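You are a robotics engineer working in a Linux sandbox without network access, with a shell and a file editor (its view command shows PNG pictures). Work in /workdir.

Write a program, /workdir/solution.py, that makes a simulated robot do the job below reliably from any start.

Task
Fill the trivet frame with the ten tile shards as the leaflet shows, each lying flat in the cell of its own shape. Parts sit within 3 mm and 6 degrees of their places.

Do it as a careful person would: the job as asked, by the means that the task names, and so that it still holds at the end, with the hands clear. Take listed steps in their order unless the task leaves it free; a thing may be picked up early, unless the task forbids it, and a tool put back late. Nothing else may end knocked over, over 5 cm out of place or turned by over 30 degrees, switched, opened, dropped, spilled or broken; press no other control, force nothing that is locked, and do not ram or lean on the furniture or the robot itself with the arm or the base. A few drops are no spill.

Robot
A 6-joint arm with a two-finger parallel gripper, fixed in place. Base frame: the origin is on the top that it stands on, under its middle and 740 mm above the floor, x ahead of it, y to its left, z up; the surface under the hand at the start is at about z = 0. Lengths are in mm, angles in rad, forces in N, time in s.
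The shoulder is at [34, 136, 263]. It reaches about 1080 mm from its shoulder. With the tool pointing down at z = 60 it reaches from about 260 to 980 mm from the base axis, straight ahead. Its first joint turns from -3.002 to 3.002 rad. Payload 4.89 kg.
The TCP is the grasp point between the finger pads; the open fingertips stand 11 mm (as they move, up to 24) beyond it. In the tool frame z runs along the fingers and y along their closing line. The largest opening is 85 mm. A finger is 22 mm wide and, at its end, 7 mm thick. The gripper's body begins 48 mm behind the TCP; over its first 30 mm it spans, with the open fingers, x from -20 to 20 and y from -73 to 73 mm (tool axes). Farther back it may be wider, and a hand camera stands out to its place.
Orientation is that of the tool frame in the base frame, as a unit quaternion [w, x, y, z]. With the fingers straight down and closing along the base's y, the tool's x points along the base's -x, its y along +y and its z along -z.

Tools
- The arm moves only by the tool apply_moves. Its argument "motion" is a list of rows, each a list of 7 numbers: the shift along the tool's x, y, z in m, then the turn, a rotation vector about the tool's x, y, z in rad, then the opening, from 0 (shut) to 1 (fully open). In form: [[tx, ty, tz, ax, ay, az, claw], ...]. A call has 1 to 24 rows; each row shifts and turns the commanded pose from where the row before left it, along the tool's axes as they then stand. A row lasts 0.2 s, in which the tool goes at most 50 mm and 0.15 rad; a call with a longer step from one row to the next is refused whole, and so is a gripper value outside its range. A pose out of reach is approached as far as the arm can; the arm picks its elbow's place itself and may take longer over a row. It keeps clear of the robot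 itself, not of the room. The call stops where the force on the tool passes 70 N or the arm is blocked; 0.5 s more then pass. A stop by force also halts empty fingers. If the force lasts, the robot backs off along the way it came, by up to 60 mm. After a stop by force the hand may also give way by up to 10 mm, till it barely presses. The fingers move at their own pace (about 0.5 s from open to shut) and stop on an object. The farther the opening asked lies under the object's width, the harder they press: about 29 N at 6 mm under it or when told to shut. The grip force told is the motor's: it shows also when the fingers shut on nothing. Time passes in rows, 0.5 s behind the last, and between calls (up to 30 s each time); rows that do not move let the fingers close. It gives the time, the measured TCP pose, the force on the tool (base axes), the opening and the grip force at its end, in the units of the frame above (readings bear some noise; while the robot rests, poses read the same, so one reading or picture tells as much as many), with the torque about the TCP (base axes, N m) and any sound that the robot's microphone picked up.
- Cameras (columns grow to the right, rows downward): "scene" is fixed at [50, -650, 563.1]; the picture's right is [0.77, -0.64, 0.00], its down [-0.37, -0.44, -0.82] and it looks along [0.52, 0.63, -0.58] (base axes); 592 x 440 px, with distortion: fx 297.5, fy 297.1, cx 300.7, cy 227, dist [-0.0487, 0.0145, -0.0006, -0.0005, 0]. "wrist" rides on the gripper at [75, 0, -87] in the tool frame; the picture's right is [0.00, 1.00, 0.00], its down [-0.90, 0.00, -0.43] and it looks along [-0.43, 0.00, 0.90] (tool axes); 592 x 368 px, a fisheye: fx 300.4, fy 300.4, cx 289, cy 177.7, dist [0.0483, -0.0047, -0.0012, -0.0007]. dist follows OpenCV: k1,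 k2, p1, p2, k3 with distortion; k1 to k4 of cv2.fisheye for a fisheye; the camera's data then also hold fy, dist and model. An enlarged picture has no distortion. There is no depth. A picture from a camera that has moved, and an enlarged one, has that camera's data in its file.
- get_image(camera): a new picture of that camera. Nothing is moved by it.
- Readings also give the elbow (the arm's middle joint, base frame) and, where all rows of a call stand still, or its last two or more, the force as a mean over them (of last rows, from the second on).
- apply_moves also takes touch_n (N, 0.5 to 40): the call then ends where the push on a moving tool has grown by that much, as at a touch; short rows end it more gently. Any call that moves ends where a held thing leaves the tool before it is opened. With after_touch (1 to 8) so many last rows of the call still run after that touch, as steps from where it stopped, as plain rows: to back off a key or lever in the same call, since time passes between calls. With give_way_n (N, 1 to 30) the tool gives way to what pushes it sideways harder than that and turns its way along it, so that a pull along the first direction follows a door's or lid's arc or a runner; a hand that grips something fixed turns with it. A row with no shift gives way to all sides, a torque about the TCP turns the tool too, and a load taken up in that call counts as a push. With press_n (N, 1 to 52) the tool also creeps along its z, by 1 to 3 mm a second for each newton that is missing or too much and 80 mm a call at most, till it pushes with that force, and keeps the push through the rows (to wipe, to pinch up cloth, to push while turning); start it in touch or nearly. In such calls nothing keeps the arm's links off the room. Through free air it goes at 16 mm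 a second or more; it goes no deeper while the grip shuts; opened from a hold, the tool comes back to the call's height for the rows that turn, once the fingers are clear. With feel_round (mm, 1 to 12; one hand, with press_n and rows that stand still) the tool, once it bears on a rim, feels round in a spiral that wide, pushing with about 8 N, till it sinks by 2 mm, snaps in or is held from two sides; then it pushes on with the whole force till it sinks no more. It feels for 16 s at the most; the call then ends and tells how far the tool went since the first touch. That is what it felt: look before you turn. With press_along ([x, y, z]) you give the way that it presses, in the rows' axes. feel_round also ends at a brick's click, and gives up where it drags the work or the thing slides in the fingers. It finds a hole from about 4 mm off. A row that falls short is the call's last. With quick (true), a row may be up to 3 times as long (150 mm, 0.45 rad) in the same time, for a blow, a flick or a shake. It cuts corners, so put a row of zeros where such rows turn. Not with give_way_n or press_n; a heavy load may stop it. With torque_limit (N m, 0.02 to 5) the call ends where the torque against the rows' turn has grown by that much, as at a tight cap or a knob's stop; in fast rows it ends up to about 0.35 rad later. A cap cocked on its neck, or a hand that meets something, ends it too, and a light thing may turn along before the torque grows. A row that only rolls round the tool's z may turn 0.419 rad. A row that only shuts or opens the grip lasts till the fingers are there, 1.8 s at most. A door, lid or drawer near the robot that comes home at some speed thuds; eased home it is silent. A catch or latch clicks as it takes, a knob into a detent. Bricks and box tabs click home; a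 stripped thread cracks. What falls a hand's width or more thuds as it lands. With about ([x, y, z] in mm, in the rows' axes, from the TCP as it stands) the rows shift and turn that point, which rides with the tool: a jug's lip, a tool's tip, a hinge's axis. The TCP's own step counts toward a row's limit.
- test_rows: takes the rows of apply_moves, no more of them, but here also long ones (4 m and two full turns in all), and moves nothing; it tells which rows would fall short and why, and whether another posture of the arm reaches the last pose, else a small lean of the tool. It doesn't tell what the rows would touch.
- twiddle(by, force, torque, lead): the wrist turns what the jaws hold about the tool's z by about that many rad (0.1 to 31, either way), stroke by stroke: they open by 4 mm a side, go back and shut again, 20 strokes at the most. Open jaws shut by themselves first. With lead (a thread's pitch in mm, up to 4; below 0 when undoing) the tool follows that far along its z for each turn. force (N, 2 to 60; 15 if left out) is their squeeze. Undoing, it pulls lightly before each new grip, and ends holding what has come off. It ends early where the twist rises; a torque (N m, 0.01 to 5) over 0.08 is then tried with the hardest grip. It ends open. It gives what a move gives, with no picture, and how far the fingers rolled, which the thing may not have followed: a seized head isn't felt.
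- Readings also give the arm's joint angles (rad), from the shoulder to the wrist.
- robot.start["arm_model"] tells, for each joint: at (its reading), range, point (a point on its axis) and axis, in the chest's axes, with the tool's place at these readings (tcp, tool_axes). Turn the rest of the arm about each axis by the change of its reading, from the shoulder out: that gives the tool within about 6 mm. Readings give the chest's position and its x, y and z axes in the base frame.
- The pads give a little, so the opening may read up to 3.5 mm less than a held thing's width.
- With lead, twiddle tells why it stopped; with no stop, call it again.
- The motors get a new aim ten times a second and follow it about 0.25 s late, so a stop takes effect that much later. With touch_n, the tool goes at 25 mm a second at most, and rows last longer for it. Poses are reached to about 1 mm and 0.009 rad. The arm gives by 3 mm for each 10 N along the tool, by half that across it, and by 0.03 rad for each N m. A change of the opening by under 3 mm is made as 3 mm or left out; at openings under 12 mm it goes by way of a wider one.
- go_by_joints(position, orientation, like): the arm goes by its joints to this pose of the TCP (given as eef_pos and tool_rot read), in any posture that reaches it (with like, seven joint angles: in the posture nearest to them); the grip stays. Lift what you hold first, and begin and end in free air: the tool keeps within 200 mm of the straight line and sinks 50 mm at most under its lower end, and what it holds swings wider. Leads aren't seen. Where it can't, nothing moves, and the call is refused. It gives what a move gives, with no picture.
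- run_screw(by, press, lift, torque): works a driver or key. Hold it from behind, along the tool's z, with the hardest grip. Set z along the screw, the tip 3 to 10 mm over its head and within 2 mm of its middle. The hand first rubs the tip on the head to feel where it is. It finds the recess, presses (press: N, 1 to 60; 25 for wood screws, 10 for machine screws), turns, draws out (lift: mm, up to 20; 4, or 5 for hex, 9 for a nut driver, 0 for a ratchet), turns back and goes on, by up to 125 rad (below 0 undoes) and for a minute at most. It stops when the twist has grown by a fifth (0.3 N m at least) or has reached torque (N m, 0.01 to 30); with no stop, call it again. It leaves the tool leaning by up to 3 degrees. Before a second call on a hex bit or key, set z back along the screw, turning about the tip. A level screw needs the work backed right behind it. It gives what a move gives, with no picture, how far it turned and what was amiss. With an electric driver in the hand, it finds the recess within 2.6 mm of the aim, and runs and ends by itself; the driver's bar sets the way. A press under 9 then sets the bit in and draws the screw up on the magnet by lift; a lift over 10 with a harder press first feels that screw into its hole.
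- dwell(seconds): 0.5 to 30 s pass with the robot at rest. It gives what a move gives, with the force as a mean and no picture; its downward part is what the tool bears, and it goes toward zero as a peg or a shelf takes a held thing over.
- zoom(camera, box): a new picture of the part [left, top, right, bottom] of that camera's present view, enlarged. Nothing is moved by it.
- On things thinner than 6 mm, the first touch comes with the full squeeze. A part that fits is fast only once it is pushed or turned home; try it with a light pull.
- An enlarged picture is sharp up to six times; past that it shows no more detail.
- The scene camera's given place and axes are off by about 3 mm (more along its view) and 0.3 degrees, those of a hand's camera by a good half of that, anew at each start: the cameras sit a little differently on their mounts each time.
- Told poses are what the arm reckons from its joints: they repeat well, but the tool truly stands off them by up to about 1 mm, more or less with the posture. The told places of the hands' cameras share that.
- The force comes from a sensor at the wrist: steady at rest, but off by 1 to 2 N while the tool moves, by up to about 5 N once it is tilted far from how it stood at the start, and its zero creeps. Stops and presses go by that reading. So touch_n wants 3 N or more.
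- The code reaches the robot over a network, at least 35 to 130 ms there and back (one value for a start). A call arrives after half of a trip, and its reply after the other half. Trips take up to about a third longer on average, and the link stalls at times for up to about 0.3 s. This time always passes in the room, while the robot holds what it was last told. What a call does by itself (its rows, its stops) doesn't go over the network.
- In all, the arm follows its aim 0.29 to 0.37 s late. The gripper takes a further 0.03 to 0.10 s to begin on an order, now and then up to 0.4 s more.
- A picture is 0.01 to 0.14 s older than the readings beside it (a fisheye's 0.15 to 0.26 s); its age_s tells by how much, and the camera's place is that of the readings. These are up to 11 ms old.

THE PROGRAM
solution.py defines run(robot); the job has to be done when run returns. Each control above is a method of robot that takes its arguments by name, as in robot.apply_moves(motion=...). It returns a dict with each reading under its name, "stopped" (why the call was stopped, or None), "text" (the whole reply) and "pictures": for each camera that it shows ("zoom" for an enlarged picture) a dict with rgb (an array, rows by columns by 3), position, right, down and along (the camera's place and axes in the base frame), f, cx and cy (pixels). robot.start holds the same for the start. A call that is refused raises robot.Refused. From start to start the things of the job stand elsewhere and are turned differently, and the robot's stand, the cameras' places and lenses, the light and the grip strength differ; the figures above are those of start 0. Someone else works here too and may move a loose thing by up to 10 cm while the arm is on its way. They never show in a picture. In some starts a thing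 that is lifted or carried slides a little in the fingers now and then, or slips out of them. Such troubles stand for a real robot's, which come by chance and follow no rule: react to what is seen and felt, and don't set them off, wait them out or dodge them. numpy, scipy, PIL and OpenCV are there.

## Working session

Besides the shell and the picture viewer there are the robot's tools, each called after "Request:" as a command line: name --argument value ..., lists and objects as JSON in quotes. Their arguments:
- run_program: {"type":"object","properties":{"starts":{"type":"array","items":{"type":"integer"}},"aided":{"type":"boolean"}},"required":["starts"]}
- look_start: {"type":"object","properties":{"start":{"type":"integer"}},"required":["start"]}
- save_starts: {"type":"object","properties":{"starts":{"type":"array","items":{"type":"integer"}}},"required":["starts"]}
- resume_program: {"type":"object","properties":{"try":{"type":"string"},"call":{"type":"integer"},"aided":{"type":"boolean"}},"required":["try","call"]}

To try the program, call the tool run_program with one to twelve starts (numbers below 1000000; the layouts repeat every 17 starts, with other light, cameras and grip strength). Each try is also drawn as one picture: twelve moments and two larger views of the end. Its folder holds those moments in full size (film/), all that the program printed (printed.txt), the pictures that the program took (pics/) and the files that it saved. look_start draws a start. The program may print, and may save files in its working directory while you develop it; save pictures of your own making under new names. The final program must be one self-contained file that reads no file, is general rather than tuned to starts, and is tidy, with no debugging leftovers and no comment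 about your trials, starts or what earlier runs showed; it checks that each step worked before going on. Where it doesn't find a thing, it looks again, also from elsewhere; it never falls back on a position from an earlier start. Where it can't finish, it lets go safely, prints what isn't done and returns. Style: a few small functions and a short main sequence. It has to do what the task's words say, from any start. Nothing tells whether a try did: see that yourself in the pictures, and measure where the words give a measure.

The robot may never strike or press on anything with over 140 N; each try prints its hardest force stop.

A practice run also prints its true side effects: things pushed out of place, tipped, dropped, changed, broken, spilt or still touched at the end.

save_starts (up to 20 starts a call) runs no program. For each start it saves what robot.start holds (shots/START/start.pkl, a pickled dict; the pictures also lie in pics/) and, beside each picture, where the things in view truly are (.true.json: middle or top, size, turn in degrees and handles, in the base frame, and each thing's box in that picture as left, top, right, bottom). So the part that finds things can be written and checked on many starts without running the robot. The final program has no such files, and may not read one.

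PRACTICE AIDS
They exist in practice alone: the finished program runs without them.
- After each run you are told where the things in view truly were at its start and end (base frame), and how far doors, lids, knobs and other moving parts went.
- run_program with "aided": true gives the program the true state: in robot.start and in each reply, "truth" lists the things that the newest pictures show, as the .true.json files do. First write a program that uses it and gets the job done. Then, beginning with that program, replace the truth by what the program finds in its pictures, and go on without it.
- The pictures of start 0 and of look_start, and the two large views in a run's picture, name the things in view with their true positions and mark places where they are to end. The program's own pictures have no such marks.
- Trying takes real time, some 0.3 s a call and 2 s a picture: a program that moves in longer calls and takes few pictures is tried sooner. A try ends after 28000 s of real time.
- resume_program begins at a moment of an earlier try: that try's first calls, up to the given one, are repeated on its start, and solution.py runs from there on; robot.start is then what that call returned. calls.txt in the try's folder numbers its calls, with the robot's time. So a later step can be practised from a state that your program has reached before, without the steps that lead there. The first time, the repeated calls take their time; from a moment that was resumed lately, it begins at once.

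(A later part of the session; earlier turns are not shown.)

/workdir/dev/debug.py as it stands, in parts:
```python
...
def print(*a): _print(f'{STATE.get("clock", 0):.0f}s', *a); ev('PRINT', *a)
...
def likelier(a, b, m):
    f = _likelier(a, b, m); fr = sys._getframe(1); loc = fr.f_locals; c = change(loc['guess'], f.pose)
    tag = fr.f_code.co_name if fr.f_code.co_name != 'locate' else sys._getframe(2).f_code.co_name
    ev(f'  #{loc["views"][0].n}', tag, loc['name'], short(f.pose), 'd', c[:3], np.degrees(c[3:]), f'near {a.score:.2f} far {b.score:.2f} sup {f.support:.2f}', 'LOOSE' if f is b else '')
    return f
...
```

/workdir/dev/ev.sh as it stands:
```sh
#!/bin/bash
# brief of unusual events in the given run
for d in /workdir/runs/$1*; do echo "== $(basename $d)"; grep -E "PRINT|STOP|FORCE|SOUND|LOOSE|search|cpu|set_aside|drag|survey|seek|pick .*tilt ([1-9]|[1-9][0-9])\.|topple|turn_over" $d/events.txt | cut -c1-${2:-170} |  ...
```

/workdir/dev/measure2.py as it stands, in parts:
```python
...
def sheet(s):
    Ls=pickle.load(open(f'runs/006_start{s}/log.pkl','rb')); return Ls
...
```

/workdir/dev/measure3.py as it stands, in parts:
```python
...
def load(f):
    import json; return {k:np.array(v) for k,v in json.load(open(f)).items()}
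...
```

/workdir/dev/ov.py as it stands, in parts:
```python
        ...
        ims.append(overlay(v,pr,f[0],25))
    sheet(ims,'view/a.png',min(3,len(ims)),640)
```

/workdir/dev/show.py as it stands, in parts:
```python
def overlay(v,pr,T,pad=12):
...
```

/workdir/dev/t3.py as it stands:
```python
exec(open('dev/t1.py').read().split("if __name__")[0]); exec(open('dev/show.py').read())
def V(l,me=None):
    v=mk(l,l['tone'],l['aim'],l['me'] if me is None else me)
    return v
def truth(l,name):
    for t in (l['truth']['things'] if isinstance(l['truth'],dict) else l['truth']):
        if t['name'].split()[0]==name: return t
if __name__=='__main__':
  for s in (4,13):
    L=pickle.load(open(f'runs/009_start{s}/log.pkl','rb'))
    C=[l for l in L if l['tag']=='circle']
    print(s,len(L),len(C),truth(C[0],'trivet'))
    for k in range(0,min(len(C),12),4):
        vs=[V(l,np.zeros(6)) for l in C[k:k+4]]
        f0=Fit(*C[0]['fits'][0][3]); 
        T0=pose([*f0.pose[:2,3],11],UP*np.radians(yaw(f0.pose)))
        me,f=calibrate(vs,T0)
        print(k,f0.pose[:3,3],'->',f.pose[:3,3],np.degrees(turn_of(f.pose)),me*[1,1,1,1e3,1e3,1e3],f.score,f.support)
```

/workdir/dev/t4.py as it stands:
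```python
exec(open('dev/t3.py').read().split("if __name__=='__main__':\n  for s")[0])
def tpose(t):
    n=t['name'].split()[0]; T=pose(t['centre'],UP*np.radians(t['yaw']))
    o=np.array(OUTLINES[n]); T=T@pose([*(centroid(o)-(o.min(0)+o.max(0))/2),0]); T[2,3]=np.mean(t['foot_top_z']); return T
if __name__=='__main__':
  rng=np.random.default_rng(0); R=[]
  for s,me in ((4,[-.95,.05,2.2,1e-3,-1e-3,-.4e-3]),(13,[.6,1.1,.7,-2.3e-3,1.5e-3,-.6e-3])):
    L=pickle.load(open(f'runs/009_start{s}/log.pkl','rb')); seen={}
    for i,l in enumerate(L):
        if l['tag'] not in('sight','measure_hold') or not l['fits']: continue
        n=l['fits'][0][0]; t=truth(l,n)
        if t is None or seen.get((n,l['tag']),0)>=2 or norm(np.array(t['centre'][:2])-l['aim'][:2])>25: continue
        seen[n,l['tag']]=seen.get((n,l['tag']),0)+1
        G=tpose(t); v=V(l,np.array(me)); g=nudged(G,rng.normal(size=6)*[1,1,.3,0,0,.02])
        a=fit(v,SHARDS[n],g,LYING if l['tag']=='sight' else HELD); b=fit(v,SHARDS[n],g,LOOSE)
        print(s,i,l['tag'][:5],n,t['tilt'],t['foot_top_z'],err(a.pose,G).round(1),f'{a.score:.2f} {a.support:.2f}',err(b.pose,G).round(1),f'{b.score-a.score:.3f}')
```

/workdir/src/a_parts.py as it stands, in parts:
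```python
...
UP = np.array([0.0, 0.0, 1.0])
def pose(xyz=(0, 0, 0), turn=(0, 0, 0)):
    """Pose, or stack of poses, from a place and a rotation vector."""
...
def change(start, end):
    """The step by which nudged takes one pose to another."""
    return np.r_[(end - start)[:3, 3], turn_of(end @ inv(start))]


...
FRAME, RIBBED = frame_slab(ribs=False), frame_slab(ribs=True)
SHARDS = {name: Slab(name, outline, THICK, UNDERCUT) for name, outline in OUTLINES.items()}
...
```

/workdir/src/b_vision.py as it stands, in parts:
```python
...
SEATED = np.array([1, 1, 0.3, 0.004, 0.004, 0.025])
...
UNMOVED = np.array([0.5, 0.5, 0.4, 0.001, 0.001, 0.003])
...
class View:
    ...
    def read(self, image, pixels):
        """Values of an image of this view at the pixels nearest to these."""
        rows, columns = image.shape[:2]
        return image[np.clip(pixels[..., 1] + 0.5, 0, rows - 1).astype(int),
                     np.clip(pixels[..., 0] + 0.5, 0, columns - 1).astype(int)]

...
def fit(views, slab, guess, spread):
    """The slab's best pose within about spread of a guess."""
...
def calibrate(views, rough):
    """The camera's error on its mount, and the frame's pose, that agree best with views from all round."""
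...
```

Request:
run_program --starts '[14,16,5,6,12,1]' --aided true

```text
start 14: the program ran to its end; ended at 447 s after 356 calls; force stops 0; side effects: none; picture: runs/011_start14/film.png
truly, at the start (base frame, mm): trivet frame middle [363.0, -530.0, 11.0], turned -91.0 degrees; red tile shard middle [203.0, -444.0, 9.0], turned 34.0 degrees; purple tile shard middle [396.0, -212.0, 9.0], turned -5.0 degrees; white tile shard middle [545.0, -678.0, 9.0], turned -21.0 degrees; green tile shard middle [369.0, -824.0, 9.0], turned -178.0 degrees; grey tile shard middle [311.0, -349.0, 9.0], turned 82.0 degrees; yellow tile shard middle [177.0, -703.0, 9.0], turned -92.0 degrees; black tile shard middle [184.0, -556.0, 9.0], turned -154.0 degrees; blue tile shard middle [540.0, -436.0, 9.0], turned 26.0 degrees; orange tile shard middle [448.0, -891.0, 9.0], turned -171.0 degrees; pink tile shard middle [584.0, -580.0, 9.0], turned 3.0 degrees
truly, at the end (base frame, mm): trivet frame middle [363.0, -530.0, 11.0], turned -91.0 degrees; red tile shard middle [417.0, -477.0, 25.0], turned -91.0 degrees; purple tile shard middle [411.0, -524.0, 25.0], turned -91.0 degrees; white tile shard middle [415.0, -580.0, 25.0], turned -91.0 degrees; green tile shard middle [385.0, -573.0, 25.0], turned -92.0 degrees; grey tile shard middle [368.0, -471.0, 25.0], turned -91.0 degrees; yellow tile shard middle [365.0, -510.0, 25.0], turned -91.0 degrees; black tile shard middle [351.0, -568.0, 25.0], turned -91.0 degrees; blue tile shard middle [313.0, -483.0, 25.0], turned -92.0 degrees; orange tile shard middle [312.0, -542.0, 25.0], turned -92.0 degrees; pink tile shard middle [309.0, -581.0, 25.0], turned -91.0 degrees; leaflet middle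 [14.0, -588.0, 133.0], turned 90.0 degrees
125s red shard: the fingers did not close on it
447s All ten shards lie in their cells.

start 16: the program ran to its end; ended at 395 s after 313 calls; force stops 0; side effects: none; picture: runs/011_start16/film.png
truly, at the start (base frame, mm): trivet frame middle [462.0, 61.0, 11.0], turned -134.0 degrees; red tile shard middle [230.0, -27.0, 9.0], turned 38.0 degrees; purple tile shard middle [299.0, -210.0, 9.0], turned -85.0 degrees; white tile shard middle [683.0, 386.0, 9.0], turned -166.0 degrees; green tile shard middle [737.0, 196.0, 9.0], turned 84.0 degrees; grey tile shard middle [460.0, -167.0, 9.0], turned -150.0 degrees; yellow tile shard middle [491.0, 290.0, 9.0], turned -71.0 degrees; black tile shard middle [639.0, 122.0, 9.0], turned 97.0 degrees; blue tile shard middle [551.0, -126.0, 9.0], turned 77.0 degrees; orange tile shard middle [267.0, 185.0, 9.0], turned 135.0 degrees; pink tile shard middle [296.0, 248.0, 9.0], turned -57.0 degrees; leaflet middle [717.0, -179.0, 133.0], turned -135.0 degrees
truly, at the end (base frame, mm): trivet frame middle [462.0, 61.0, 11.0], turned -134.0 degrees; red tile shard middle [539.0, 64.0, 25.0], turned -134.0 degrees; purple tile shard middle [502.0, 32.0, 25.0], turned -134.0 degrees; white tile shard middle [467.0, -11.0, 25.0], turned -134.0 degrees; green tile shard middle [451.0, 15.0, 25.0], turned -134.0 degrees; grey tile shard middle [507.0, 102.0, 25.0], turned -134.0 degrees; yellow tile shard middle [478.0, 74.0, 25.0], turned -133.0 degrees; black tile shard middle [428.0, 42.0, 25.0], turned -134.0 degrees; blue tile shard middle [459.0, 129.0, 25.0], turned -133.0 degrees; orange tile shard middle [418.0, 86.0, 25.0], turned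 -134.0 degrees; pink tile shard middle [388.0, 59.0, 25.0], turned -134.0 degrees; leaflet middle [717.0, -179.0, 133.0], turned -135.0 degrees
395s All ten shards lie in their cells.

start 5: the program ran to its end; ended at 383 s after 314 calls; force stops 0; side effects: none; picture: runs/011_start5/film.png
truly, at the start (base frame, mm): trivet frame middle [453.0, -200.0, 11.0], turned -177.0 degrees; red tile shard middle [275.0, -323.0, 9.0], turned 14.0 degrees; purple tile shard middle [153.0, -276.0, 9.0], turned -125.0 degrees; white tile shard middle [714.0, -158.0, 9.0], turned 138.0 degrees; green tile shard middle [665.0, -438.0, 9.0], turned -1.0 degrees; grey tile shard middle [242.0, -146.0, 9.0], turned 66.0 degrees; yellow tile shard middle [508.0, -352.0, 9.0], turned 111.0 degrees; black tile shard middle [400.0, -363.0, 9.0], turned -100.0 degrees; blue tile shard middle [293.0, -241.0, 9.0], turned -8.0 degrees; orange tile shard middle [427.0, -18.0, 9.0], turned 23.0 degrees; pink tile shard middle [342.0, 11.0, 9.0], turned 80.0 degrees; leaflet middle [366.0, -566.0, 133.0], turned 179.0 degrees
truly, at the end (base frame, mm): trivet frame middle [453.0, -200.0, 11.0], turned -177.0 degrees; red tile shard middle [512.0, -251.0, 25.0], turned -177.0 degrees; purple tile shard middle [463.0, -248.0, 25.0], turned -177.0 degrees; white tile shard middle [407.0, -255.0, 25.0], turned -177.0 degrees; green tile shard middle [414.0, -225.0, 25.0], turned -177.0 degrees; grey tile shard middle [514.0, -200.0, 25.0], turned -177.0 degrees; yellow tile shard middle [473.0, -200.0, 25.0], turned -178.0 degrees; black tile shard middle [415.0, -191.0, 25.0], turned -177.0 degrees; blue tile shard middle [497.0, -148.0, 25.0], turned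 -177.0 degrees; orange tile shard middle [438.0, -151.0, 25.0], turned -178.0 degrees; pink tile shard middle [398.0, -150.0, 25.0], turned -177.0 degrees; leaflet middle [366.0, -566.0, 133.0], turned 179.0 degrees
383s All ten shards lie in their cells.

start 6: the program ran to its end; ended at 394 s after 312 calls; force stops 0; side effects: none; picture: runs/011_start6/film.png
truly, at the start (base frame, mm): trivet frame middle [525.0, -307.0, 11.0], turned -178.0 degrees; red tile shard middle [323.0, -359.0, 9.0], turned 34.0 degrees; purple tile shard middle [309.0, -268.0, 9.0], turned -56.0 degrees; white tile shard middle [711.0, -90.0, 9.0], turned 69.0 degrees; green tile shard middle [863.0, -490.0, 9.0], turned 117.0 degrees; grey tile shard middle [157.0, -343.0, 9.0], turned 22.0 degrees; yellow tile shard middle [734.0, -336.0, 9.0], turned 176.0 degrees; black tile shard middle [502.0, -511.0, 9.0], turned 138.0 degrees; blue tile shard middle [292.0, -505.0, 9.0], turned 150.0 degrees; orange tile shard middle [932.0, -333.0, 9.0], turned 119.0 degrees; pink tile shard middle [386.0, -260.0, 9.0], turned -94.0 degrees
truly, at the end (base frame, mm): trivet frame middle [525.0, -307.0, 11.0], turned -178.0 degrees; red tile shard middle [581.0, -358.0, 25.0], turned -178.0 degrees; purple tile shard middle [534.0, -356.0, 25.0], turned -178.0 degrees; white tile shard middle [479.0, -362.0, 25.0], turned -178.0 degrees; green tile shard middle [485.0, -332.0, 25.0], turned -178.0 degrees; grey tile shard middle [585.0, -308.0, 25.0], turned -177.0 degrees; yellow tile shard middle [545.0, -308.0, 25.0], turned -178.0 degrees; black tile shard middle [488.0, -297.0, 25.0], turned -178.0 degrees; blue tile shard middle [568.0, -256.0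, 25.0], turned -178.0 degrees; orange tile shard middle [510.0, -257.0, 25.0], turned -178.0 degrees; pink tile shard middle [469.0, -258.0, 25.0], turned -178.0 degrees; leaflet middle [530.0, -684.0, 133.0], turned -180.0 degrees
394s All ten shards lie in their cells.

start 12: the program ran to its end; ended at 373 s after 290 calls; force stops 0; side effects: none; picture: runs/011_start12/film.png
truly, at the start (base frame, mm): trivet frame middle [378.0, -580.0, 11.0], turned 108.0 degrees; red tile shard middle [532.0, -369.0, 9.0], turned 164.0 degrees; purple tile shard middle [447.0, -306.0, 9.0], turned 137.0 degrees; white tile shard middle [575.0, -621.0, 9.0], turned 19.0 degrees; green tile shard middle [217.0, -626.0, 9.0], turned 73.0 degrees; grey tile shard middle [244.0, -286.0, 9.0], turned 54.0 degrees; yellow tile shard middle [452.0, -753.0, 9.0], turned 65.0 degrees; black tile shard middle [197.0, -768.0, 9.0], turned -29.0 degrees; blue tile shard middle [333.0, -409.0, 9.0], turned 12.0 degrees; orange tile shard middle [397.0, -859.0, 9.0], turned -127.0 degrees; pink tile shard middle [595.0, -475.0, 9.0], turned -82.0 degrees
truly, at the end (base frame, mm): trivet frame middle [378.0, -580.0, 11.0], turned 108.0 degrees; red tile shard middle [345.0, -649.0, 25.0], turned 108.0 degrees; purple tile shard middle [334.0, -603.0, 25.0], turned 108.0 degrees; white tile shard middle [312.0, -551.0, 25.0], turned 110.0 degrees; green tile shard middle [344.0, -550.0, 25.0], turned 108.0 degrees; grey tile shard middle [393.0, -638.0, 25.0], turned 109.0 degrees; yellow tile shard middle [383.0, -599.0, 25.0], turned 109.0 degrees; black tile shard middle [377.0, -542.0, 25.0], turned 109.0 degrees; blue tile shard middle [440.0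, -607.0, 25.0], turned 109.0 degrees; orange tile shard middle [420.0, -550.0, 25.0], turned 108.0 degrees; pink tile shard middle [411.0, -513.0, 25.0], turned 109.0 degrees; leaflet middle [23.0, -591.0, 133.0], turned 91.0 degrees
373s All ten shards lie in their cells.

start 1: the program ran to its end; ended at 508 s after 406 calls; force stops 0; side effects: none; picture: runs/011_start1/film.png
truly, at the start (base frame, mm): trivet frame middle [380.0, -477.0, 11.0], turned -180.0 degrees; red tile shard middle [344.0, -738.0, 9.0], turned -122.0 degrees; purple tile shard middle [194.0, -861.0, 9.0], turned -124.0 degrees; white tile shard middle [39.0, -273.0, 9.0], turned 127.0 degrees; green tile shard middle [496.0, -170.0, 9.0], turned -127.0 degrees; grey tile shard middle [247.0, -639.0, 9.0], turned 16.0 degrees; yellow tile shard middle [432.0, -329.0, 9.0], turned 61.0 degrees; black tile shard middle [73.0, -478.0, 9.0], turned 173.0 degrees; blue tile shard middle [158.0, -725.0, 9.0], turned 115.0 degrees; orange tile shard middle [267.0, -163.0, 9.0], turned 131.0 degrees; pink tile shard middle [239.0, -537.0, 9.0], turned 115.0 degrees
truly, at the end (base frame, mm): trivet frame middle [380.0, -475.0, 11.0], turned -180.0 degrees; red tile shard middle [434.0, -529.0, 25.0], turned 180.0 degrees; purple tile shard middle [388.0, -524.0, 25.0], turned 180.0 degrees; white tile shard middle [332.0, -528.0, 25.0], turned -180.0 degrees; green tile shard middle [341.0, -497.0, 25.0], turned -180.0 degrees; grey tile shard middle [440.0, -479.0, 25.0], turned -180.0 degrees; yellow tile shard middle [399.0, -477.0, 25.0], turned -180.0 degrees; black tile shard middle [343.0, -464.0, 25.0], turned 180.0 degrees; blue tile shard middle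 [425.0, -426.0, 25.0], turned -180.0 degrees; orange tile shard middle [367.0, -425.0, 25.0], turned 180.0 degrees; pink tile shard middle [327.0, -423.0, 25.0], turned -180.0 degrees; leaflet middle [611.0, -505.0, 133.0], turned -86.0 degrees
233s black shard: it is not where it was last seen
508s All ten shards lie in their cells.
```

```bash
cd /workdir; cp solution.py dev/sol_011.py; dev/ev.sh 011 165 30
```

```text
== 011_start1
    0 survey [ 129.7 -447.7  257.9] 85.2
   70 pick white [  43.6 -289.5   29.1] yaw -58.6 tilt 30.0 w 28 o 40
   77 set_aside [  43.  -289.    73.7] 27.6
  111   #21 sight white [ 326.4 -531.2   26.7] yaw -179.9 tilt 1.2 d [-0.5  2.   2.1] [-0.4  1.1 -0. ] near 0.49 far 0.55 sup 1.00 LOOSE
  152   #30 sight purple [ 389.1 -529.2   27.3] yaw 180.0 tilt 0.4 d [2.6 0.1 2.8] [-0.3 -0.3 -0.2] near 0.53 far 0.58 sup 0.96 LOOSE
  191   #39 sight red [ 433.9 -531.9   25.6] yaw -178.3 tilt 10.6 d [0.3 1.2 1.1] [ 3.2 10.1  1.3] near 0.48 far 0.54 sup 0.98 LOOSE
  226   #48 search black [ 161.7 -735.4    8.5] yaw 94.1 tilt 0.0 d [ 3.5 -0.1  0. ] [ 0.   0.  -6.6] near 0.24 far 0.26 sup 0.38 
  226   #48 search black [ 159.9 -734.9    8.5] yaw 98.1 tilt 0.0 d [11.3  4.4 -9. ] [-0.  -0.  -2.2] near 0.20 far 0.23 sup 0.33 
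  226   #48 search black [ 160.1 -724.     8.5] yaw 122.0 tilt 180.0 d [0.1 0.2 0. ] [-0. -0. -0.] near 0.34 far 0.37 sup 0.50 
  226   #48 search black [ 137.5 -734.7   43. ] yaw -56.4 tilt 90.0 d [0.  0.4 0. ] [-0.   0.  -0.3] near 0.27 far 0.28 sup 0.47 
  226   #48 search black [ 150.  -723.6   16.5] yaw -54.3 tilt 90.0 d [3.2 8.2 0. ] [-0.  -0.  -6.6] near 0.28 far 0.31 sup 0.44 
  226   #48 search black [ 133.5 -740.9   33.9] yaw 42.8 tilt 72.0 d [-3.1 -6.6 -3.1] [ 11.7 -13.9   5.5] near 0.13 far 0.32 sup 0.55 LOOSE
  226   #48 search black [ 134.2 -740.3   16.5] yaw -58.8 tilt 90.0 d [-7.4 -2.4  0. ] [-0.   0.  -6.8] near 0.22 far 0.26 sup 0.23 
  233 PRINT black shard: it is not where it was last seen
  268   #58 sight black [  68.9 -475.2    4.6] yaw 173.2 tilt 3.8 d [ 1.9  1.8 -3.9] [ 3.7 -0.3 -0. ] near 0.49 far 0.62 sup 1.00 LOOSE
  304   #67 sight black [ 338.6 -462.8   32. ] yaw -179.4 tilt 10.8 d [2.7 1.8 7.5] [-0.7 10.8  0.5] near 0.42 far 0.51 sup 0.96 LOOSE
  344   #76 sight yellow [ 400.8 -479.8   28.4] yaw 179.6 tilt 2.4 d [ 0.2 -0.5  3.9] [-1.  -2.2 -0.6] near 0.53 far 0.60 sup 0.98 LOOSE
  386   #85 sight grey [ 441.2 -482.    28.4] yaw 179.6 tilt 2.8 d [ 0.2 -1.1  3.8] [-1.4 -2.4 -0.6] near 0.41 far 0.50 sup 0.98 LOOSE
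  431 pick orange [ 268.3 -165.2   30.1] yaw -51.1 tilt 20.0 w 38 o 50
  438 set_aside [ 268.7 -164.9   76.1] 38.4
  508 PRINT All ten shards lie in their cells.
  508 cpu 95 real 596 calls 203 pics 112
== 011_start12
    0 survey [ 454.  -261.2  330.2] 85.3
   93   #18 sight white [ 308.3 -546.9   27.1] yaw 110.3 tilt 0.9 d [-0.8  1.1  2.6] [ 0.9 -0.3  1.5] near 0.53 far 0.60 sup 1.00 LOOSE
  208   #42 sight yellow [ 383.  -601.    27.7] yaw 108.8 tilt 0.6 d [-0.7 -0.3  3.2] [-0.2 -0.5 -0. ] near 0.52 far 0.62 sup 1.00 LOOSE
  246   #51 sight grey [ 396.2 -639.6   28.5] yaw 108.7 tilt 0.7 d [ 1.1 -0.1  4. ] [ 0.2 -0.7 -0.1] near 0.48 far 0.57 sup 0.98 LOOSE
  312   #65 sight orange [ 422.8 -551.9   27.6] yaw 108.5 tilt 1.7 d [0.5 1.1 3.1] [ 1.2 -1.1 -0.3] near 0.55 far 0.60 sup 1.00 LOOSE
  373 PRINT All ten shards lie in their cells.
  373 cpu 69 real 441 calls 153 pics 79
== 011_start14
    0 survey [540.2 -85.  324.7] 85.0
   90   #18 sight white [ 417.5 -583.3   25. ] yaw -91.5 tilt 1.8 d [ 2.  -1.3  0.5] [-1.7  0.2  0. ] near 0.56 far 0.62 sup 1.00 LOOSE
  125 PRINT red shard: the fingers did not close on it
  132   #26 search red [ 165.8 -486.6    8.5] yaw 36.6 tilt 0.0 d [-0.9 -0.4  0. ] [ 0.  -0.  -0.1] near 0.58 far 0.60 sup 0.94 
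  135   #27 search red [ 165.6 -487.2    8.5] yaw 36.2 tilt 0.0 d [0.2 0.1 0. ] [0.  0.  1.2] near 0.58 far 0.58 sup 0.98 
  138 pick red [ 161.8 -488.7   32. ] yaw -151.1 tilt 10.0 w 27 o 39
  145 set_aside [ 162.1 -488.4   77.1] 27.3
  216   #41 sight yellow [ 176.9 -699.1    9.7] yaw -92.1 tilt 2.2 d [0.8 1.  1.2] [-0.3  2.2 -0.9] near 0.52 far 0.60 sup 1.00 LOOSE
  230   #41 sight yellow [ 176.9 -698.9    9.9] yaw -92.1 tilt 1.7 d [0.  0.2 0.2] [ 1.1 -0.8 -0. ] near 0.43 far 0.51 sup 0.94 LOOSE
  254   #50 sight yellow [ 363.4 -505.3   27.4] yaw -91.0 tilt 0.9 d [-0.4  1.4  2.9] [-0.8  0.4  0.5] near 0.53 far 0.58 sup 1.00 LOOSE
  268   #50 sight yellow [ 364.3 -506.    26.1] yaw -90.9 tilt 0.9 d [ 0.9 -0.7 -1.3] [1.6 0.1 0.2] near 0.41 far 0.50 sup 0.95 LOOSE
  322 pick orange [ 455.3 -875.8   29.4] yaw -105.9 tilt 20.0 w 44 o 56
  329 set_aside [ 454.9 -875.6   73.9] 44.9
  364   #72 sight orange [ 311.5 -537.8   26.6] yaw -91.8 tilt 2.4 d [0.3 0.1 2.1] [ 0.4 -2.3 -0.2] near 0.54 far 0.59 sup 1.00 LOOSE
  380   #72 sight orange [ 311.1 -538.1   26.1] yaw -91.9 tilt 0.4 d [-0.4 -0.3 -0.5] [-0.3  2.7 -0.1] near 0.42 far 0.51 sup 0.97 LOOSE
  406   #81 sight blue [ 309.6 -479.2   28.7] yaw -91.9 tilt 3.2 d [-1.   1.7  4.2] [ 3.2 -0.2 -0.4] near 0.54 far 0.61 sup 1.00 LOOSE
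  421   #81 sight blue [ 309.6 -480.8   25.9] yaw -92.1 tilt 2.2 d [-0.  -1.6 -2.7] [-3.8  2.3 -0.1] near 0.43 far 0.50 sup 0.96 LOOSE
  421 drag blue [ 320.9 -462.3  110.7] 85.0
  447 PRINT All ten shards lie in their cells.
  447 cpu 77 real 518 calls 194 pics 91
== 011_start16
    0 survey [444.4  14.9 283.2] 85.3
  120   #23 sight purple [507.1  30.9  27.4] yaw -133.8 tilt 0.8 d [1.6 0.  3. ] [ 0.7 -0.2  0.1] near 0.56 far 0.61 sup 1.00 LOOSE
  140 pick red [235.2 -19.6  26.8] yaw 30.6 tilt 40.0 w 27 o 39
  147 set_aside [234.7 -19.3  71.4] 29.5
  230   #45 sight yellow [479.6  77.1  27.2] yaw -133.1 tilt 0.6 d [0.2 1.3 2.7] [-0.3  0.5  0.7] near 0.50 far 0.57 sup 0.98 LOOSE
  269   #54 sight grey [510.1 102.7  27.6] yaw -134.1 tilt 2.2 d [ 1.4 -1.   3.1] [-0.  -2.2 -0.3] near 0.52 far 0.57 sup 0.98 LOOSE
  313 pick orange [281.1 186.4  30.4] yaw 19.8 tilt 10.0 w 44 o 56
  320 set_aside [280.9 186.1  75.7] 44.3
  395 PRINT All ten shards lie in their cells.
  395 cpu 70 real 467 calls 172 pics 81
== 011_start5
    0 survey [ 434.7 -386.6  334.6] 85.3
   67   #13 sight green [ 415.7 -225.1   25.9] yaw -177.2 tilt 1.0 d [ 0.5 -0.1  1.3] [ 1.  0. -0.] near 0.60 far 0.65 sup 1.00 LOOSE
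   94 pick purple [ 155.8 -277.8   29.6] yaw -37.0 tilt 20.0 w 43 o 55
  100 set_aside [ 156.  -278.4   74. ] 46.1
  214   #43 sight yellow [ 474.8 -199.8   26.9] yaw -178.5 tilt 0.3 d [-0.3  1.2  2.3] [-0.2  0.2 -1.3] near 0.50 far 0.57 sup 0.98 LOOSE
  235 pick grey [ 255.  -154.8   30.3] yaw -26.5 tilt 20.0 w 36 o 48
  242 set_aside [ 254.9 -154.1   75.8] 35.6
  274   #55 sight grey [ 515.9 -201.1   26.2] yaw -177.3 tilt 0.3 d [ 0.3 -0.3  1.7] [-0.2 -0.2 -0. ] near 0.51 far 0.57 sup 1.00 LOOSE
  278 pick pink [346.   31.3  30.4] yaw 77.6 tilt 20.0 w 35 o 47
  285 set_aside [346.6  31.7  75.6] 35.3
  383 PRINT All ten shards lie in their cells.
  383 cpu 69 real 468 calls 180 pics 78
== 011_start6
    0 survey [482.1 -30.7 262.5] 85.3
   46 pick green [ 856.1 -481.1   31.5] yaw 115.5 tilt 10.0 w 33 o 45
   52 set_aside [ 856.1 -481.2   76.8] 33.8
  214   #41 sight yellow [ 545.6 -309.9   28.5] yaw -177.6 tilt 0.6 d [-0.1 -1.7  4. ] [-0.6  0.1  0.1] near 0.51 far 0.58 sup 1.00 LOOSE
  255   #50 sight grey [ 586.2 -307.    28.5] yaw -177.5 tilt 2.0 d [0.1 1.3 4. ] [1.9 0.3 0.2] near 0.51 far 0.57 sup 0.98 LOOSE
  295   #59 sight pink [ 461.3 -255.9   26.6] yaw -177.7 tilt 1.9 d [-1.7 -0.2  2.1] [ 1.7  0.8 -0.1] near 0.54 far 0.60 sup 1.00 LOOSE
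  316 pick orange [ 927.2 -325.7   31.1] yaw -63.0 tilt 10.0 w 38 o 50
  324 set_aside [ 927.1 -325.7   76.2] 38.5
  394 PRINT All ten shards lie in their cells.
  394 cpu 71 real 477 calls 171 pics 81
```

```bash
cd /workdir && for s in 14 1 12 16 5 6; do echo == $s; grep -E "^ *[0-9]+ frame|inspect (black|yellow)" runs/011_start$s/events.txt | cut -c1-200; grep -E "#[0-9]+ frame" runs/011_start$s/events.txt | awk '{$1="";$2="";$3=""; printf "%s;", $0}'; echo;  grep -E "release" runs/011_start$s/events.txt | sed 's/.*release at//' | tr '\n' ';'; echo; done
```

```text
== 14
   36 frame [ 361.4 -528.7   11. ] yaw -91.6 tilt 0.0 mount [ 1.5 -0.3 -0.6 -1.1  3.2  1. ] leaflet [  14.4 -585.3    0. ] yaw 89.3 tilt 0.0
  447   #87 inspect black [ 347.  -572.1   24.6] yaw -91.1 tilt 0.1 d [-0.2 -1.   0.1] [ 0.  -0.   0.5] near 0.57 far 0.58 sup 1.00 
  447   #87 inspect yellow [ 364.  -506.2   24.8] yaw -90.7 tilt 0.0 d [0.2 0.7 0.3] [-0.   0.   0.8] near 0.61 far 0.65 sup 0.99 
   [-0. -0.4 -0.1] 0.45 0.72;   [ 0.3 -0.9 0.6] 0.62 1.00;   [-0. -0.5 -0. ] 0.59 1.00;   [-0.6 -0. 0.2] 0.58 1.00;   [ 0.2 -1. 0.3] 0.63 1.00;   [ 0.4 -0.5 0.2] 0.65 1.00;   [ 0.5 -0.3 0.1] 0.63 1.00;   [0.9 0. 0.3] 0.58 1.00;   [ 0.5 -0.6 0.1] 0.61 1.00;   [ 0.5 -0.2 -0.1] 0.45 0.65;
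 [-0.1 -1.1  0.2 -0.2  0.1 -0.2] tips z 28.2; [-0.2 -1.4  6.3 -0.   0.2 -0.2] tips z 33.1; [ 0.3 -0.5  0.6 -0.2  0.2 -0.1] tips z 28.4; [ 0.  0.  0.  0.  0. -0.] tips z 8.5; [-0.6  0.   0.4 -0.2  0.   0.3] tips z 27.9; [-0.3 -1.3  7.2 -0.1  0.  -0. ] tips z 33.0; [0.5 0.2 6.8 0.2 0.2 0.4] tips z 32.9; [ 1.  -0.6  5.2 -0.1 -0.3  0. ] tips z 33.0; [ 0.8 -0.3  6.8  0.1 -0.4 -0.1] tips z 32.8; [ 0.  0.  0. -0. -0.  0.] tips z 7.2; [ 0.6 -0.9  6.1 -0.3  0.2 -0.2] tips z 33.0; [-0.2 -0.2  5.6  0.   0.2 -0. ] tips z 33.0;
== 1
   36 frame [ 378.5 -477.5   11. ] yaw -179.9 tilt 0.0 mount [-1.2 -0.9  1.4  2.3 -2.9  0.6] leaflet [ 610.  -507.1    0. ] yaw -86.5 tilt 0.0
  508   #108 inspect black [ 335.7 -463.2   24.6] yaw 180.0 tilt 0.1 d [-0.7 -0.1  0. ] [-0.  0. -0.] near 0.53 far 0.53 sup 0.99 
  508   #108 inspect yellow [ 400.5 -478.4   24.8] yaw -179.6 tilt 0.1 d [-0.5 -0.3  0.2] [ 0.1 -0.1  0.5] near 0.62 far 0.65 sup 0.98 
   [ 0.8 0.2 -0.3] 0.52 0.88;   [ 0.7 -0.1 -0.3] 0.55 0.88;   [0.9 1. 0.3] 0.56 0.97;   [ 0.1 1.4 -0.2] 0.53 1.00;   [ 0.5 1.2 -0.4] 0.55 0.94;   [-0.2 1.1 -0.2] 0.60 1.00;   [-0.1 1.2 -0. ] 0.60 1.00;   [ 1. 1.4 -0.2] 0.44 1.00;   [ 0.1 1.5 -0.2] 0.50 0.93;   [ 0.3 1.5 -0.4] 0.55 0.93;
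 [ 1.1 -0.4  0.1 -0.2 -0.   0.2] tips z 27.8; [ 0.  0.  0. -0.  0.  0.] tips z 5.0; [ 0.3 -1.4  4.9 -0.  -0.5  0.1] tips z 32.0; [ 1.3  0.1 -0.1 -0.2  0.1 -0.3] tips z 28.1; [-0.   1.3 -0.4 -0.1  0.1 -0.1] tips z 27.5; [ 0.4  2.1  7.6 -0.3 -0.  -0.1] tips z 34.4; [-0.3  1.2  5.7 -0.   0.1  0. ] tips z 32.8; [-0.3  0.9  5.7  0.2  0.  -0.2] tips z 32.7; [ 1.2  1.6  5.5 -0.1 -0.   0. ] tips z 32.7; [ 0.  0.  0. -0.  0.  0.] tips z 8.5; [ 0.5  1.5  5.5 -0.  -0.4 -0.3] tips z 32.6; [ 0.8  1.4  5.1  0.1 -0.1 -0.1] tips z 33.1;
== 12
   36 frame [ 378.4 -579.2   11. ] yaw 108.8 tilt 0.0 mount [-0.1 -0.4  0.2  0.8  0.3 -0.5] leaflet [  23.5 -588.7    0. ] yaw 91.0 tilt 0.0
  373   #75 inspect black [ 377.1 -534.5   24.5] yaw 109.1 tilt 0.1 d [0.2 0.3 0. ] [0.1 0.  0.3] near 0.53 far 0.53 sup 0.99 
  373   #75 inspect yellow [ 383.8 -600.4   24.8] yaw 108.8 tilt 0.1 d [0.2 0.4 0.3] [ 0.1 -0.   0. ] near 0.60 far 0.64 sup 0.99 
   [ 0.2 -0.2 0. ] 0.49 0.80;   [0.2 0.1 0.2] 0.56 0.97;   [-0.3 0.3 0.3] 0.65 1.00;   [-0.3 0.2 0.1] 0.62 1.00;   [ 0.3 -0.2 0. ] 0.58 1.00;   [ 0. -0. 0.1] 0.65 1.00;   [-0.5 -0.1 -0.3] 0.60 1.00;   [ 0.5 -0.7 -0.2] 0.45 1.00;   [ 0.3 -0.1 -0. ] 0.49 1.00;   [-0.5 -0. -0.1] 0.56 0.93;
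 [ 0.2 -0.5  0.3 -0.2 -0.2  0.1] tips z 28.2; [-0.2 -0.1  6.1 -0.1 -0.2 -0.1] tips z 32.9; [-0.5 -0.3  0.  -0.1 -0.3 -0. ] tips z 27.7; [-0.3  0.3  0.2  0.   0.1  0.2] tips z 27.5; [ 0.2  0.   5.6  0.1 -0.1  0. ] tips z 33.2; [-0.1 -0.2  6.7 -0.1  0.2  0.2] tips z 33.4; [-0.6 -0.2  4.4  0.2 -0.3  0. ] tips z 33.1; [ 0.9 -1.   6.1  0.1 -0.4 -0.3] tips z 32.4; [-0.2  0.2  4.8  0.2  0.1  0.2] tips z 33.0; [ 0.3 -0.3  5.7 -0.   0.1  0.1] tips z 33.0;
== 16
   40 frame [462.8  61.2  11. ] yaw -133.9 tilt 0.0 mount [ 0.6 -0.3 -0.9 -0.6 -2.6  0.1] leaflet [ 717.2 -176.6    0. ] yaw -135.2 tilt 0.0
  395   #77 inspect black [423.2  39.6  24.7] yaw -134.0 tilt 0.0 d [-0.6  0.   0.2] [-0.   0.  -0.1] near 0.59 far 0.60 sup 0.99 
  395   #77 inspect yellow [480.   75.7  24.8] yaw -133.0 tilt 0.1 d [ 0.6 -0.1  0.3] [0.  0.  0.9] near 0.62 far 0.66 sup 1.00 
   [-0.1 0.8 0.1] 0.53 0.96;   [-0.9 0.8 0.1] 0.55 0.97;   [-0.4 -0.9 -0. ] 0.59 1.00;   [-0. -0.6 -0.1] 0.46 0.86;   [-0.1 0.2 0.1] 0.58 1.00;   [-0.1 0.3 -0.1] 0.61 1.00;   [-0.5 -0.7 -0.3] 0.60 1.00;   [-0. 0.4 -0.3] 0.43 0.93;   [-0.3 -0.1 0.1] 0.52 0.94;   [ 0.6 0.1 -0.2] 0.42 0.82;
 [-0.3  0.5  0.6  0.2  0.2  0.1] tips z 28.2; [-1.1  0.7  5.4  0.2  0.1 -0. ] tips z 32.5; [ 0.2 -1.5  0.4 -0.1 -0.2  0.1] tips z 28.4; [ 0.  0.  0.  0.  0. -0.] tips z 2.7; [ 0.1 -0.9 -0.2 -0.3  0.1  0.1] tips z 27.4; [-0.5  0.5  5.1  0.1 -0.2 -0.2] tips z 32.3; [ 0.   0.6  5.6 -0.   0.1 -0. ] tips z 33.0; [-0.1 -0.8  5.7 -0.1  0.2 -0.1] tips z 32.4; [ 0.3  0.4  5.6 -0.  -0.   0.2] tips z 32.6; [ 0.  0.  0.  0. -0. -0.] tips z 8.3; [0.4 0.  5.1 0.  0.1 0. ] tips z 32.5; [ 1.3  0.9  4.6 -0.   0.   0.1] tips z 32.4;
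== 5
   34 frame [ 453.1 -200.2   11.1] yaw -177.2 tilt 0.0 mount [-0.9 -0.7  1.5  2.  -3.1  0.5] leaflet [ 362.  -565.8    0. ] yaw 178.0 tilt 0.0
  383   #74 inspect black [ 408.7 -189.4   24.6] yaw -177.2 tilt 0.0 d [-1.1 -0.2  0.1] [ 0.  -0.   0.1] near 0.60 far 0.61 sup 0.99 
  383   #74 inspect yellow [ 474.7 -200.8   24.8] yaw -178.0 tilt 0.0 d [-0.3  0.3  0.2] [-0.  -0.  -0.8] near 0.62 far 0.64 sup 1.00 
   [-0. 0. 0.1] 0.67 1.00;   [0.6 0.3 0. ] 0.60 1.00;   [ 0.2 -0.1 0. ] 0.66 1.00;   [-0.1 -0.3 -0.3] 0.44 0.77;   [ 0.1 -0.1 -0.3] 0.60 1.00;   [ 0. -0.2 0.1] 0.62 1.00;   [-0. -0.3 -0.1] 0.62 1.00;   [-0.1 -0.1 0.2] 0.62 1.00;   [ 0.4 0.3 -0.3] 0.53 1.00;   [0.1 0. 0.1] 0.60 1.00;   [ 1. -0.3 -0.1] 0.44 0.74;
 [ 0.3  0.   0.3 -0.2 -0.2  0. ] tips z 27.8; [ 0.5  0.1  6.1 -0.   0.1 -0.1] tips z 32.9; [ 0.  0.  0. -0. -0. -0.] tips z 7.9; [ 0.5 -0.5  0.1 -0.   0.1  0.2] tips z 27.7; [ 0.8 -0.7  0.4  0.3 -0.  -0.1] tips z 27.9; [-0.  -0.6  5.9  0.1  0.1  0.2] tips z 32.7; [-0.1 -0.8  6.8 -0.2  0.1 -0.2] tips z 34.1; [ 0.  0.  0.  0.  0. -0.] tips z 7.5; [-0.6  0.4  6.6  0.1 -0.1  0.2] tips z 32.9; [0. 0. 0. 0. 0. 0.] tips z 7.2; [-0.   0.3  5.8 -0.1 -0.   0.1] tips z 32.9; [-0.1 -0.3  5.4 -0.1  0.1 -0.2] tips z 32.5; [ 1.3  0.   5.8 -0.   0.1  0.1] tips z 32.7;
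== 6
   35 frame [ 523.6 -307.2   11. ] yaw -177.7 tilt 0.0 mount [-0.4  1.  -1.3 -2.1 -0.8 -1.4] leaflet [ 528.5 -680.4    0. ] yaw 179.7 tilt 0.0
  394   #77 inspect black [ 480.1 -295.5   24.6] yaw -177.8 tilt 0.0 d [-0.5  0.4  0.1] [-0.   0.  -0.1] near 0.55 far 0.56 sup 0.99 
  394   #77 inspect yellow [ 545.8 -308.1   24.9] yaw -177.6 tilt 0.0 d [0.1 0.1 0.4] [-0.  -0.   0.1] near 0.61 far 0.65 sup 0.99 
   [-0. 0.3 -0.3] 0.62 0.92;   [0.3 0.4 0.2] 0.60 1.00;   [-0.2 -0.1 -0. ] 0.62 1.00;   [-0.4 -0. -0.1] 0.65 1.00;   [ 0.1 0.3 -0.8] 0.59 1.00;   [-0.2 0.1 -0.4] 0.61 1.00;   [-0.3 -0.3 -0.4] 0.63 1.00;   [-0.8 0.1 -0.3] 0.43 0.90;   [ 0. -0.1 -0.3] 0.60 1.00;   [-0.4 -0.5 -0.4] 0.57 0.97;
 [ 0.  0.  0.  0. -0. -0.] tips z 8.5; [0.2 0.2 0.1 0.1 0.1 0. ] tips z 28.4; [-0.   0.3  4.3 -0.1 -0.2  0.1] tips z 31.9; [-0.5 -0.6  0.1  0.2  0.1 -0.2] tips z 28.1; [-1.  -0.2 -0.5  0.1  0.1 -0.1] tips z 27.5; [ 0.3  0.2  4.2 -0.  -0.2 -0.1] tips z 31.9; [ 0.2  0.2  5.5 -0.2 -0.  -0.2] tips z 32.1; [-0.1 -0.5  5.  -0.1  0.   0.2] tips z 32.5; [-0.8 -0.1  4.3  0.1 -0.1  0. ] tips z 31.8; [ 0.  0.  0.  0. -0.  0.] tips z 8.8; [-0.2  0.2  3.6 -0.1 -0.1 -0.1] tips z 31.9; [-0.4 -0.   4.4  0.2 -0.   0. ] tips z 31.9;
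```

```bash
cd /workdir && cat > dev/t6.py <<'E'
exec(open('dev/t4.py').read().split("if __name__=='__main__':\n  rng")[0])
for s in sys.argv[1:]:
    L=pickle.load(open(f'runs/{s}/log.pkl','rb'))
    groups=[]; 
    for i,l in enumerate(L):
        if l['tag']=='circle':
            if groups and groups[-1][-1]==i-1: groups[-1].append(i)
            else: groups.append([i])
    print(s,groups)
    for g in (groups[0],groups[-1]):
        vs=[V(L[i],np.zeros(6)) for i in g]; t=truth(L[g[0]],'trivet'); F=pose(t['centre'],UP*np.radians(t['yaw']))
        me,f=calibrate(vs,F); print(' ',me*[1,1,1,1e3,1e3,1e3],err(f.pose,F),f'{f.score:.2f} {f.support:.2f}')
        for v in vs: a=fit([v],FRAME,f.pose,UNMOVED*[2,2,3,2,2,2]); print('     ',v.tool[:3,3],err(a.pose,f.pose),f'{a.score:.2f} {a.support:.2f}')
E
python3 dev/t6.py 011_start14 011_start1 011_start6
```

```text
011_start14 [[5, 6, 7, 8], [42, 43, 44, 45], [51, 52, 53, 54], [73, 74, 75, 76], [82, 83, 84, 85], [87, 88, 89, 90]]
  [ 1.49 -0.39 -0.66 -1.44  3.24  0.85] [-1.62  1.27  0.    0.    0.01 -0.54] 0.57 0.98
      [ 342.4 -519.2  180.1] [-0.04  0.05  0.41 -0.    0.01  0.1 ] 0.63 1.00
      [ 349.3 -546.3  179.8] [ 0.3  -0.04 -0.1   0.02  0.02  0.05] 0.59 0.98
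      [ 376.1 -539.9  180. ] [-0.29 -0.13  0.18 -0.02  0.03 -0.08] 0.58 1.00
      [ 369.8 -511.9  179.9] [ 0.05  0.03 -0.14 -0.01  0.    0.04] 0.57 0.98
  [ 1.53 -0.38 -0.57 -1.03  2.24  0.12] [-1.64  1.15 -0.02 -0.01  0.01 -0.49] 0.55 1.00
      [ 371.9 -511.4  180. ] [-0.02 -0.05 -0.27 -0.01  0.01 -0.07] 0.57 0.98
      [ 378.1 -539.   179.7] [ 0.26 -0.11 -0.18  0.01  0.04  0.02] 0.57 1.00
      [ 351.6 -546.2  179.6] [-0.12 -0.03 -0.23  0.01 -0.02  0.02] 0.58 1.00
      [ 344.2 -519.3  179.8] [-0.02  0.09  0.28  0.01 -0.03  0.01] 0.56 1.00
011_start1 [[5, 6, 7, 8], [22, 23, 24, 25], [31, 32, 33, 34], [40, 41, 42, 43], [59, 60, 61, 62], [68, 69, 70, 71], [77, 78, 79, 80], [86, 87, 88, 89], [108, 109, 110, 111]]
  [-1.27 -1.03  1.36  1.68 -2.61  1.06] [-1.44 -0.53  0.03 -0.01  0.    0.11] 0.57 0.98
      [ 357.9 -472.4  180.3] [ 0.1  -0.03  0.12 -0.02  0.02  0.07] 0.58 0.98
      [ 366.5 -499.2  179.8] [ 0.06 -0.02 -0.04 -0.01  0.01  0.05] 0.60 0.98
      [ 393.3 -490.8  179.6] [-0.04 -0.01  0.08  0.01 -0.    0.02] 0.59 0.98
      [ 384.3 -463.   179.7] [-0.04  0.09 -0.07  0.   -0.02 -0.01] 0.59 1.00
  [-1.04 -0.77  1.05  2.64 -2.63  0.85] [-1.02 -1.18  0.04 -0.    0.   -0.04] 0.56 0.98
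      [ 387.7 -459.6  180. ] [-0.07 -0.09  0.07 -0.01  0.01 -0.07] 0.56 1.00
      [ 396.6 -487.   180.1] [ 0.77  0.1  -0.38 -0.02  0.05 -0.01] 0.54 0.94
      [ 370.  -495.3  180.2] [-0.07 -0.03 -0.02  0.01  0.01  0.03] 0.61 1.00
      [ 360.4 -469.2  179.9] [-0.01  0.05  0.14  0.01  0.02  0.03] 0.60 0.98
011_start6 [[5, 6, 7, 8], [42, 43, 44, 45], [51, 52, 53, 54], [60, 61, 62, 63], [77, 78, 79, 80]]
  [-0.32  0.89 -1.26 -2.89 -0.85  0.73] [-1.46 -0.25 -0.02  0.   -0.    0.19] 0.58 1.00
      [ 505.2 -310.9  179.9] [ 0.06  0.13 -0.2   0.02  0.01  0.12] 0.57 1.00
      [ 524.1 -332.   179.5] [ 0.07  0.01 -0.02  0.01 -0.02  0.06] 0.63 1.00
      [ 546.  -313.9  180.1] [-0.04 -0.13  0.06 -0.02 -0.04  0.1 ] 0.56 1.00
      [ 526.7 -292.   180.6] [-0.04 -0.03 -0.04 -0.02  0.01  0.05] 0.58 1.00
  [-0.16  0.89 -1.74 -2.24 -1.72 -0.66] [-1.37 -0.24 -0.03 -0.01 -0.    0.36] 0.55 0.99
      [ 524.2 -288.   180.3] [-0.14 -0.05 -0.24  0.02  0.01 -0.1 ] 0.56 1.00
      [ 543.5 -309.   179.8] [ 0.16 -0.04 -0.59  0.01 -0.01 -0.09] 0.55 1.00
      [ 521.5 -327.5  179.4] [-0.06  0.07  0.29  0.01  0.   -0.01] 0.58 1.00
      [ 503.5 -306.8  179.7] [ 0.07  0.   -0.27 -0.    0.04 -0.04] 0.60 1.00
```

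```bash
cd /workdir && cat > dev/t7.py <<'E'
exec(open('dev/t4.py').read().split("if __name__=='__main__':\n  rng")[0])
L=pickle.load(open(f'runs/011_start14/log.pkl','rb')); ims=[]
for n,g in (('yellow',range(41,46)),('orange',range(72,77)),('blue',range(81,86))):
    vs=[V(L[i]) for i in g]; G=tpose(truth(L[g[0]],n)); G[:2,3]+=[-1.6,1.2]
    a=fit(vs,SHARDS[n],G,SEATED); print(n,err(a.pose,G),a[1:])
    for v in vs:
        b=fit([v],SHARDS[n],a.pose,SEATED); print('   ',v.tool[:3,3],err(b.pose,a.pose),f'{b.score:.2f}',change(v.tool@inv(vs[0].tool)@vs[0].told,v.told)*[1,1,1,1e3,1e3,1e3])
        if n=='blue': ims.append(overlay(v,SHARDS[n],a.pose,25))
sheet(ims,'view/a.png',3,600)
E
python3 dev/t7.py
```

```text
yellow [ 0.53  0.26  0.7   0.01  0.07 -0.01] (np.float64(0.4249728458060876), np.float64(0.8901960784313725))
    [ 168.  -699.2   79. ] [ 0.3  -0.24  0.37  0.16  0.27 -0.08] 0.56 [-0.  0.  0.  0.  0.  0.]
    [ 164.3 -684.5   88.8] [ 0.04  0.04  0.33  0.09  0.1  -0.03] 0.57 [-0.71 -0.27 -0.16 -0.67  0.22 -0.45]
    [ 161.6 -712.    88.5] [-0.08 -0.3   0.03  0.09  0.08 -0.57] 0.56 [0.11 0.56 0.16 0.73 0.74 0.71]
    [ 189.8 -714.7   88.8] [ 1.07  0.18 -0.09  0.06  0.01 -0.41] 0.62 [-0.2   1.7  -0.21 -2.11  3.87 -0.43]
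    [ 193.3 -686.    88.3] [ 0.64  0.4  -0.02 -0.05  0.08 -0.13] 0.54 [-1.51  0.29 -0.35 -1.5   1.4  -0.34]
orange [ 0.65 -0.06  0.77  0.01 -0.   -0.05] (np.float64(0.4225982813634972), np.float64(0.9714285714285714))
    [ 310.4 -547.4  101. ] [ 0.35 -0.39  0.08 -0.16  0.02 -0.13] 0.56 [ 0.  0.  0.  0. -0.  0.]
    [ 294.3 -527.3  106.4] [-0.43  0.2   0.18 -0.02 -0.06  0.03] 0.57 [-0.85  0.27 -0.16 -2.52  1.34  0.22]
    [ 299.7 -553.8  105.5] [-0.   -0.26  0.14 -0.02 -0.03 -0.09] 0.63 [-0.4  -0.07 -0.08 -1.33  0.44 -1.44]
    [ 327.1 -549.6  105.6] [ 0.55  0.41 -0.05 -0.05 -0.03 -0.27] 0.57 [ 0.1   0.46 -0.09  1.42  3.3  -0.12]
    [ 322.4 -521.7  105.9] [-0.15  0.38  0.14 -0.09  0.   -0.04] 0.56 [-0.61  0.78 -0.   -1.71  3.2  -0.72]
blue [ 0.69  0.    0.57 -0.07  0.04 -0.2 ] (np.float64(0.4340141343028224), np.float64(0.9306122448979591))
    [ 309.  -472.2  101.7] [ 0.57 -0.    0.33 -0.08  0.07 -0.01] 0.55 [ 0.  0.  0.  0. -0.  0.]
    [ 292.8 -468.4  111.4] [-0.27  0.09 -0.1   0.01 -0.03  0.18] 0.61 [-0.37  0.36  0.19 -2.75  2.47  0.73]
    [ 299.  -495.9  111.3] [ 0.19 -0.74 -0.15  0.09  0.01  0.03] 0.59 [-0.03 -0.04 -0.29 -2.26  1.48 -2.16]
    [ 326.6 -490.6  110.9] [ 0.79  0.19 -0.03  0.01  0.06  0.36] 0.59 [-0.26  0.79  0.18  0.47  1.17 -0.42]
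    [ 320.9 -462.3  110.7] [ 0.35  0.43 -0.   -0.07  0.09  0.35] 0.61 [-0.3   0.39  0.04  0.25  2.86 -0.39]
```

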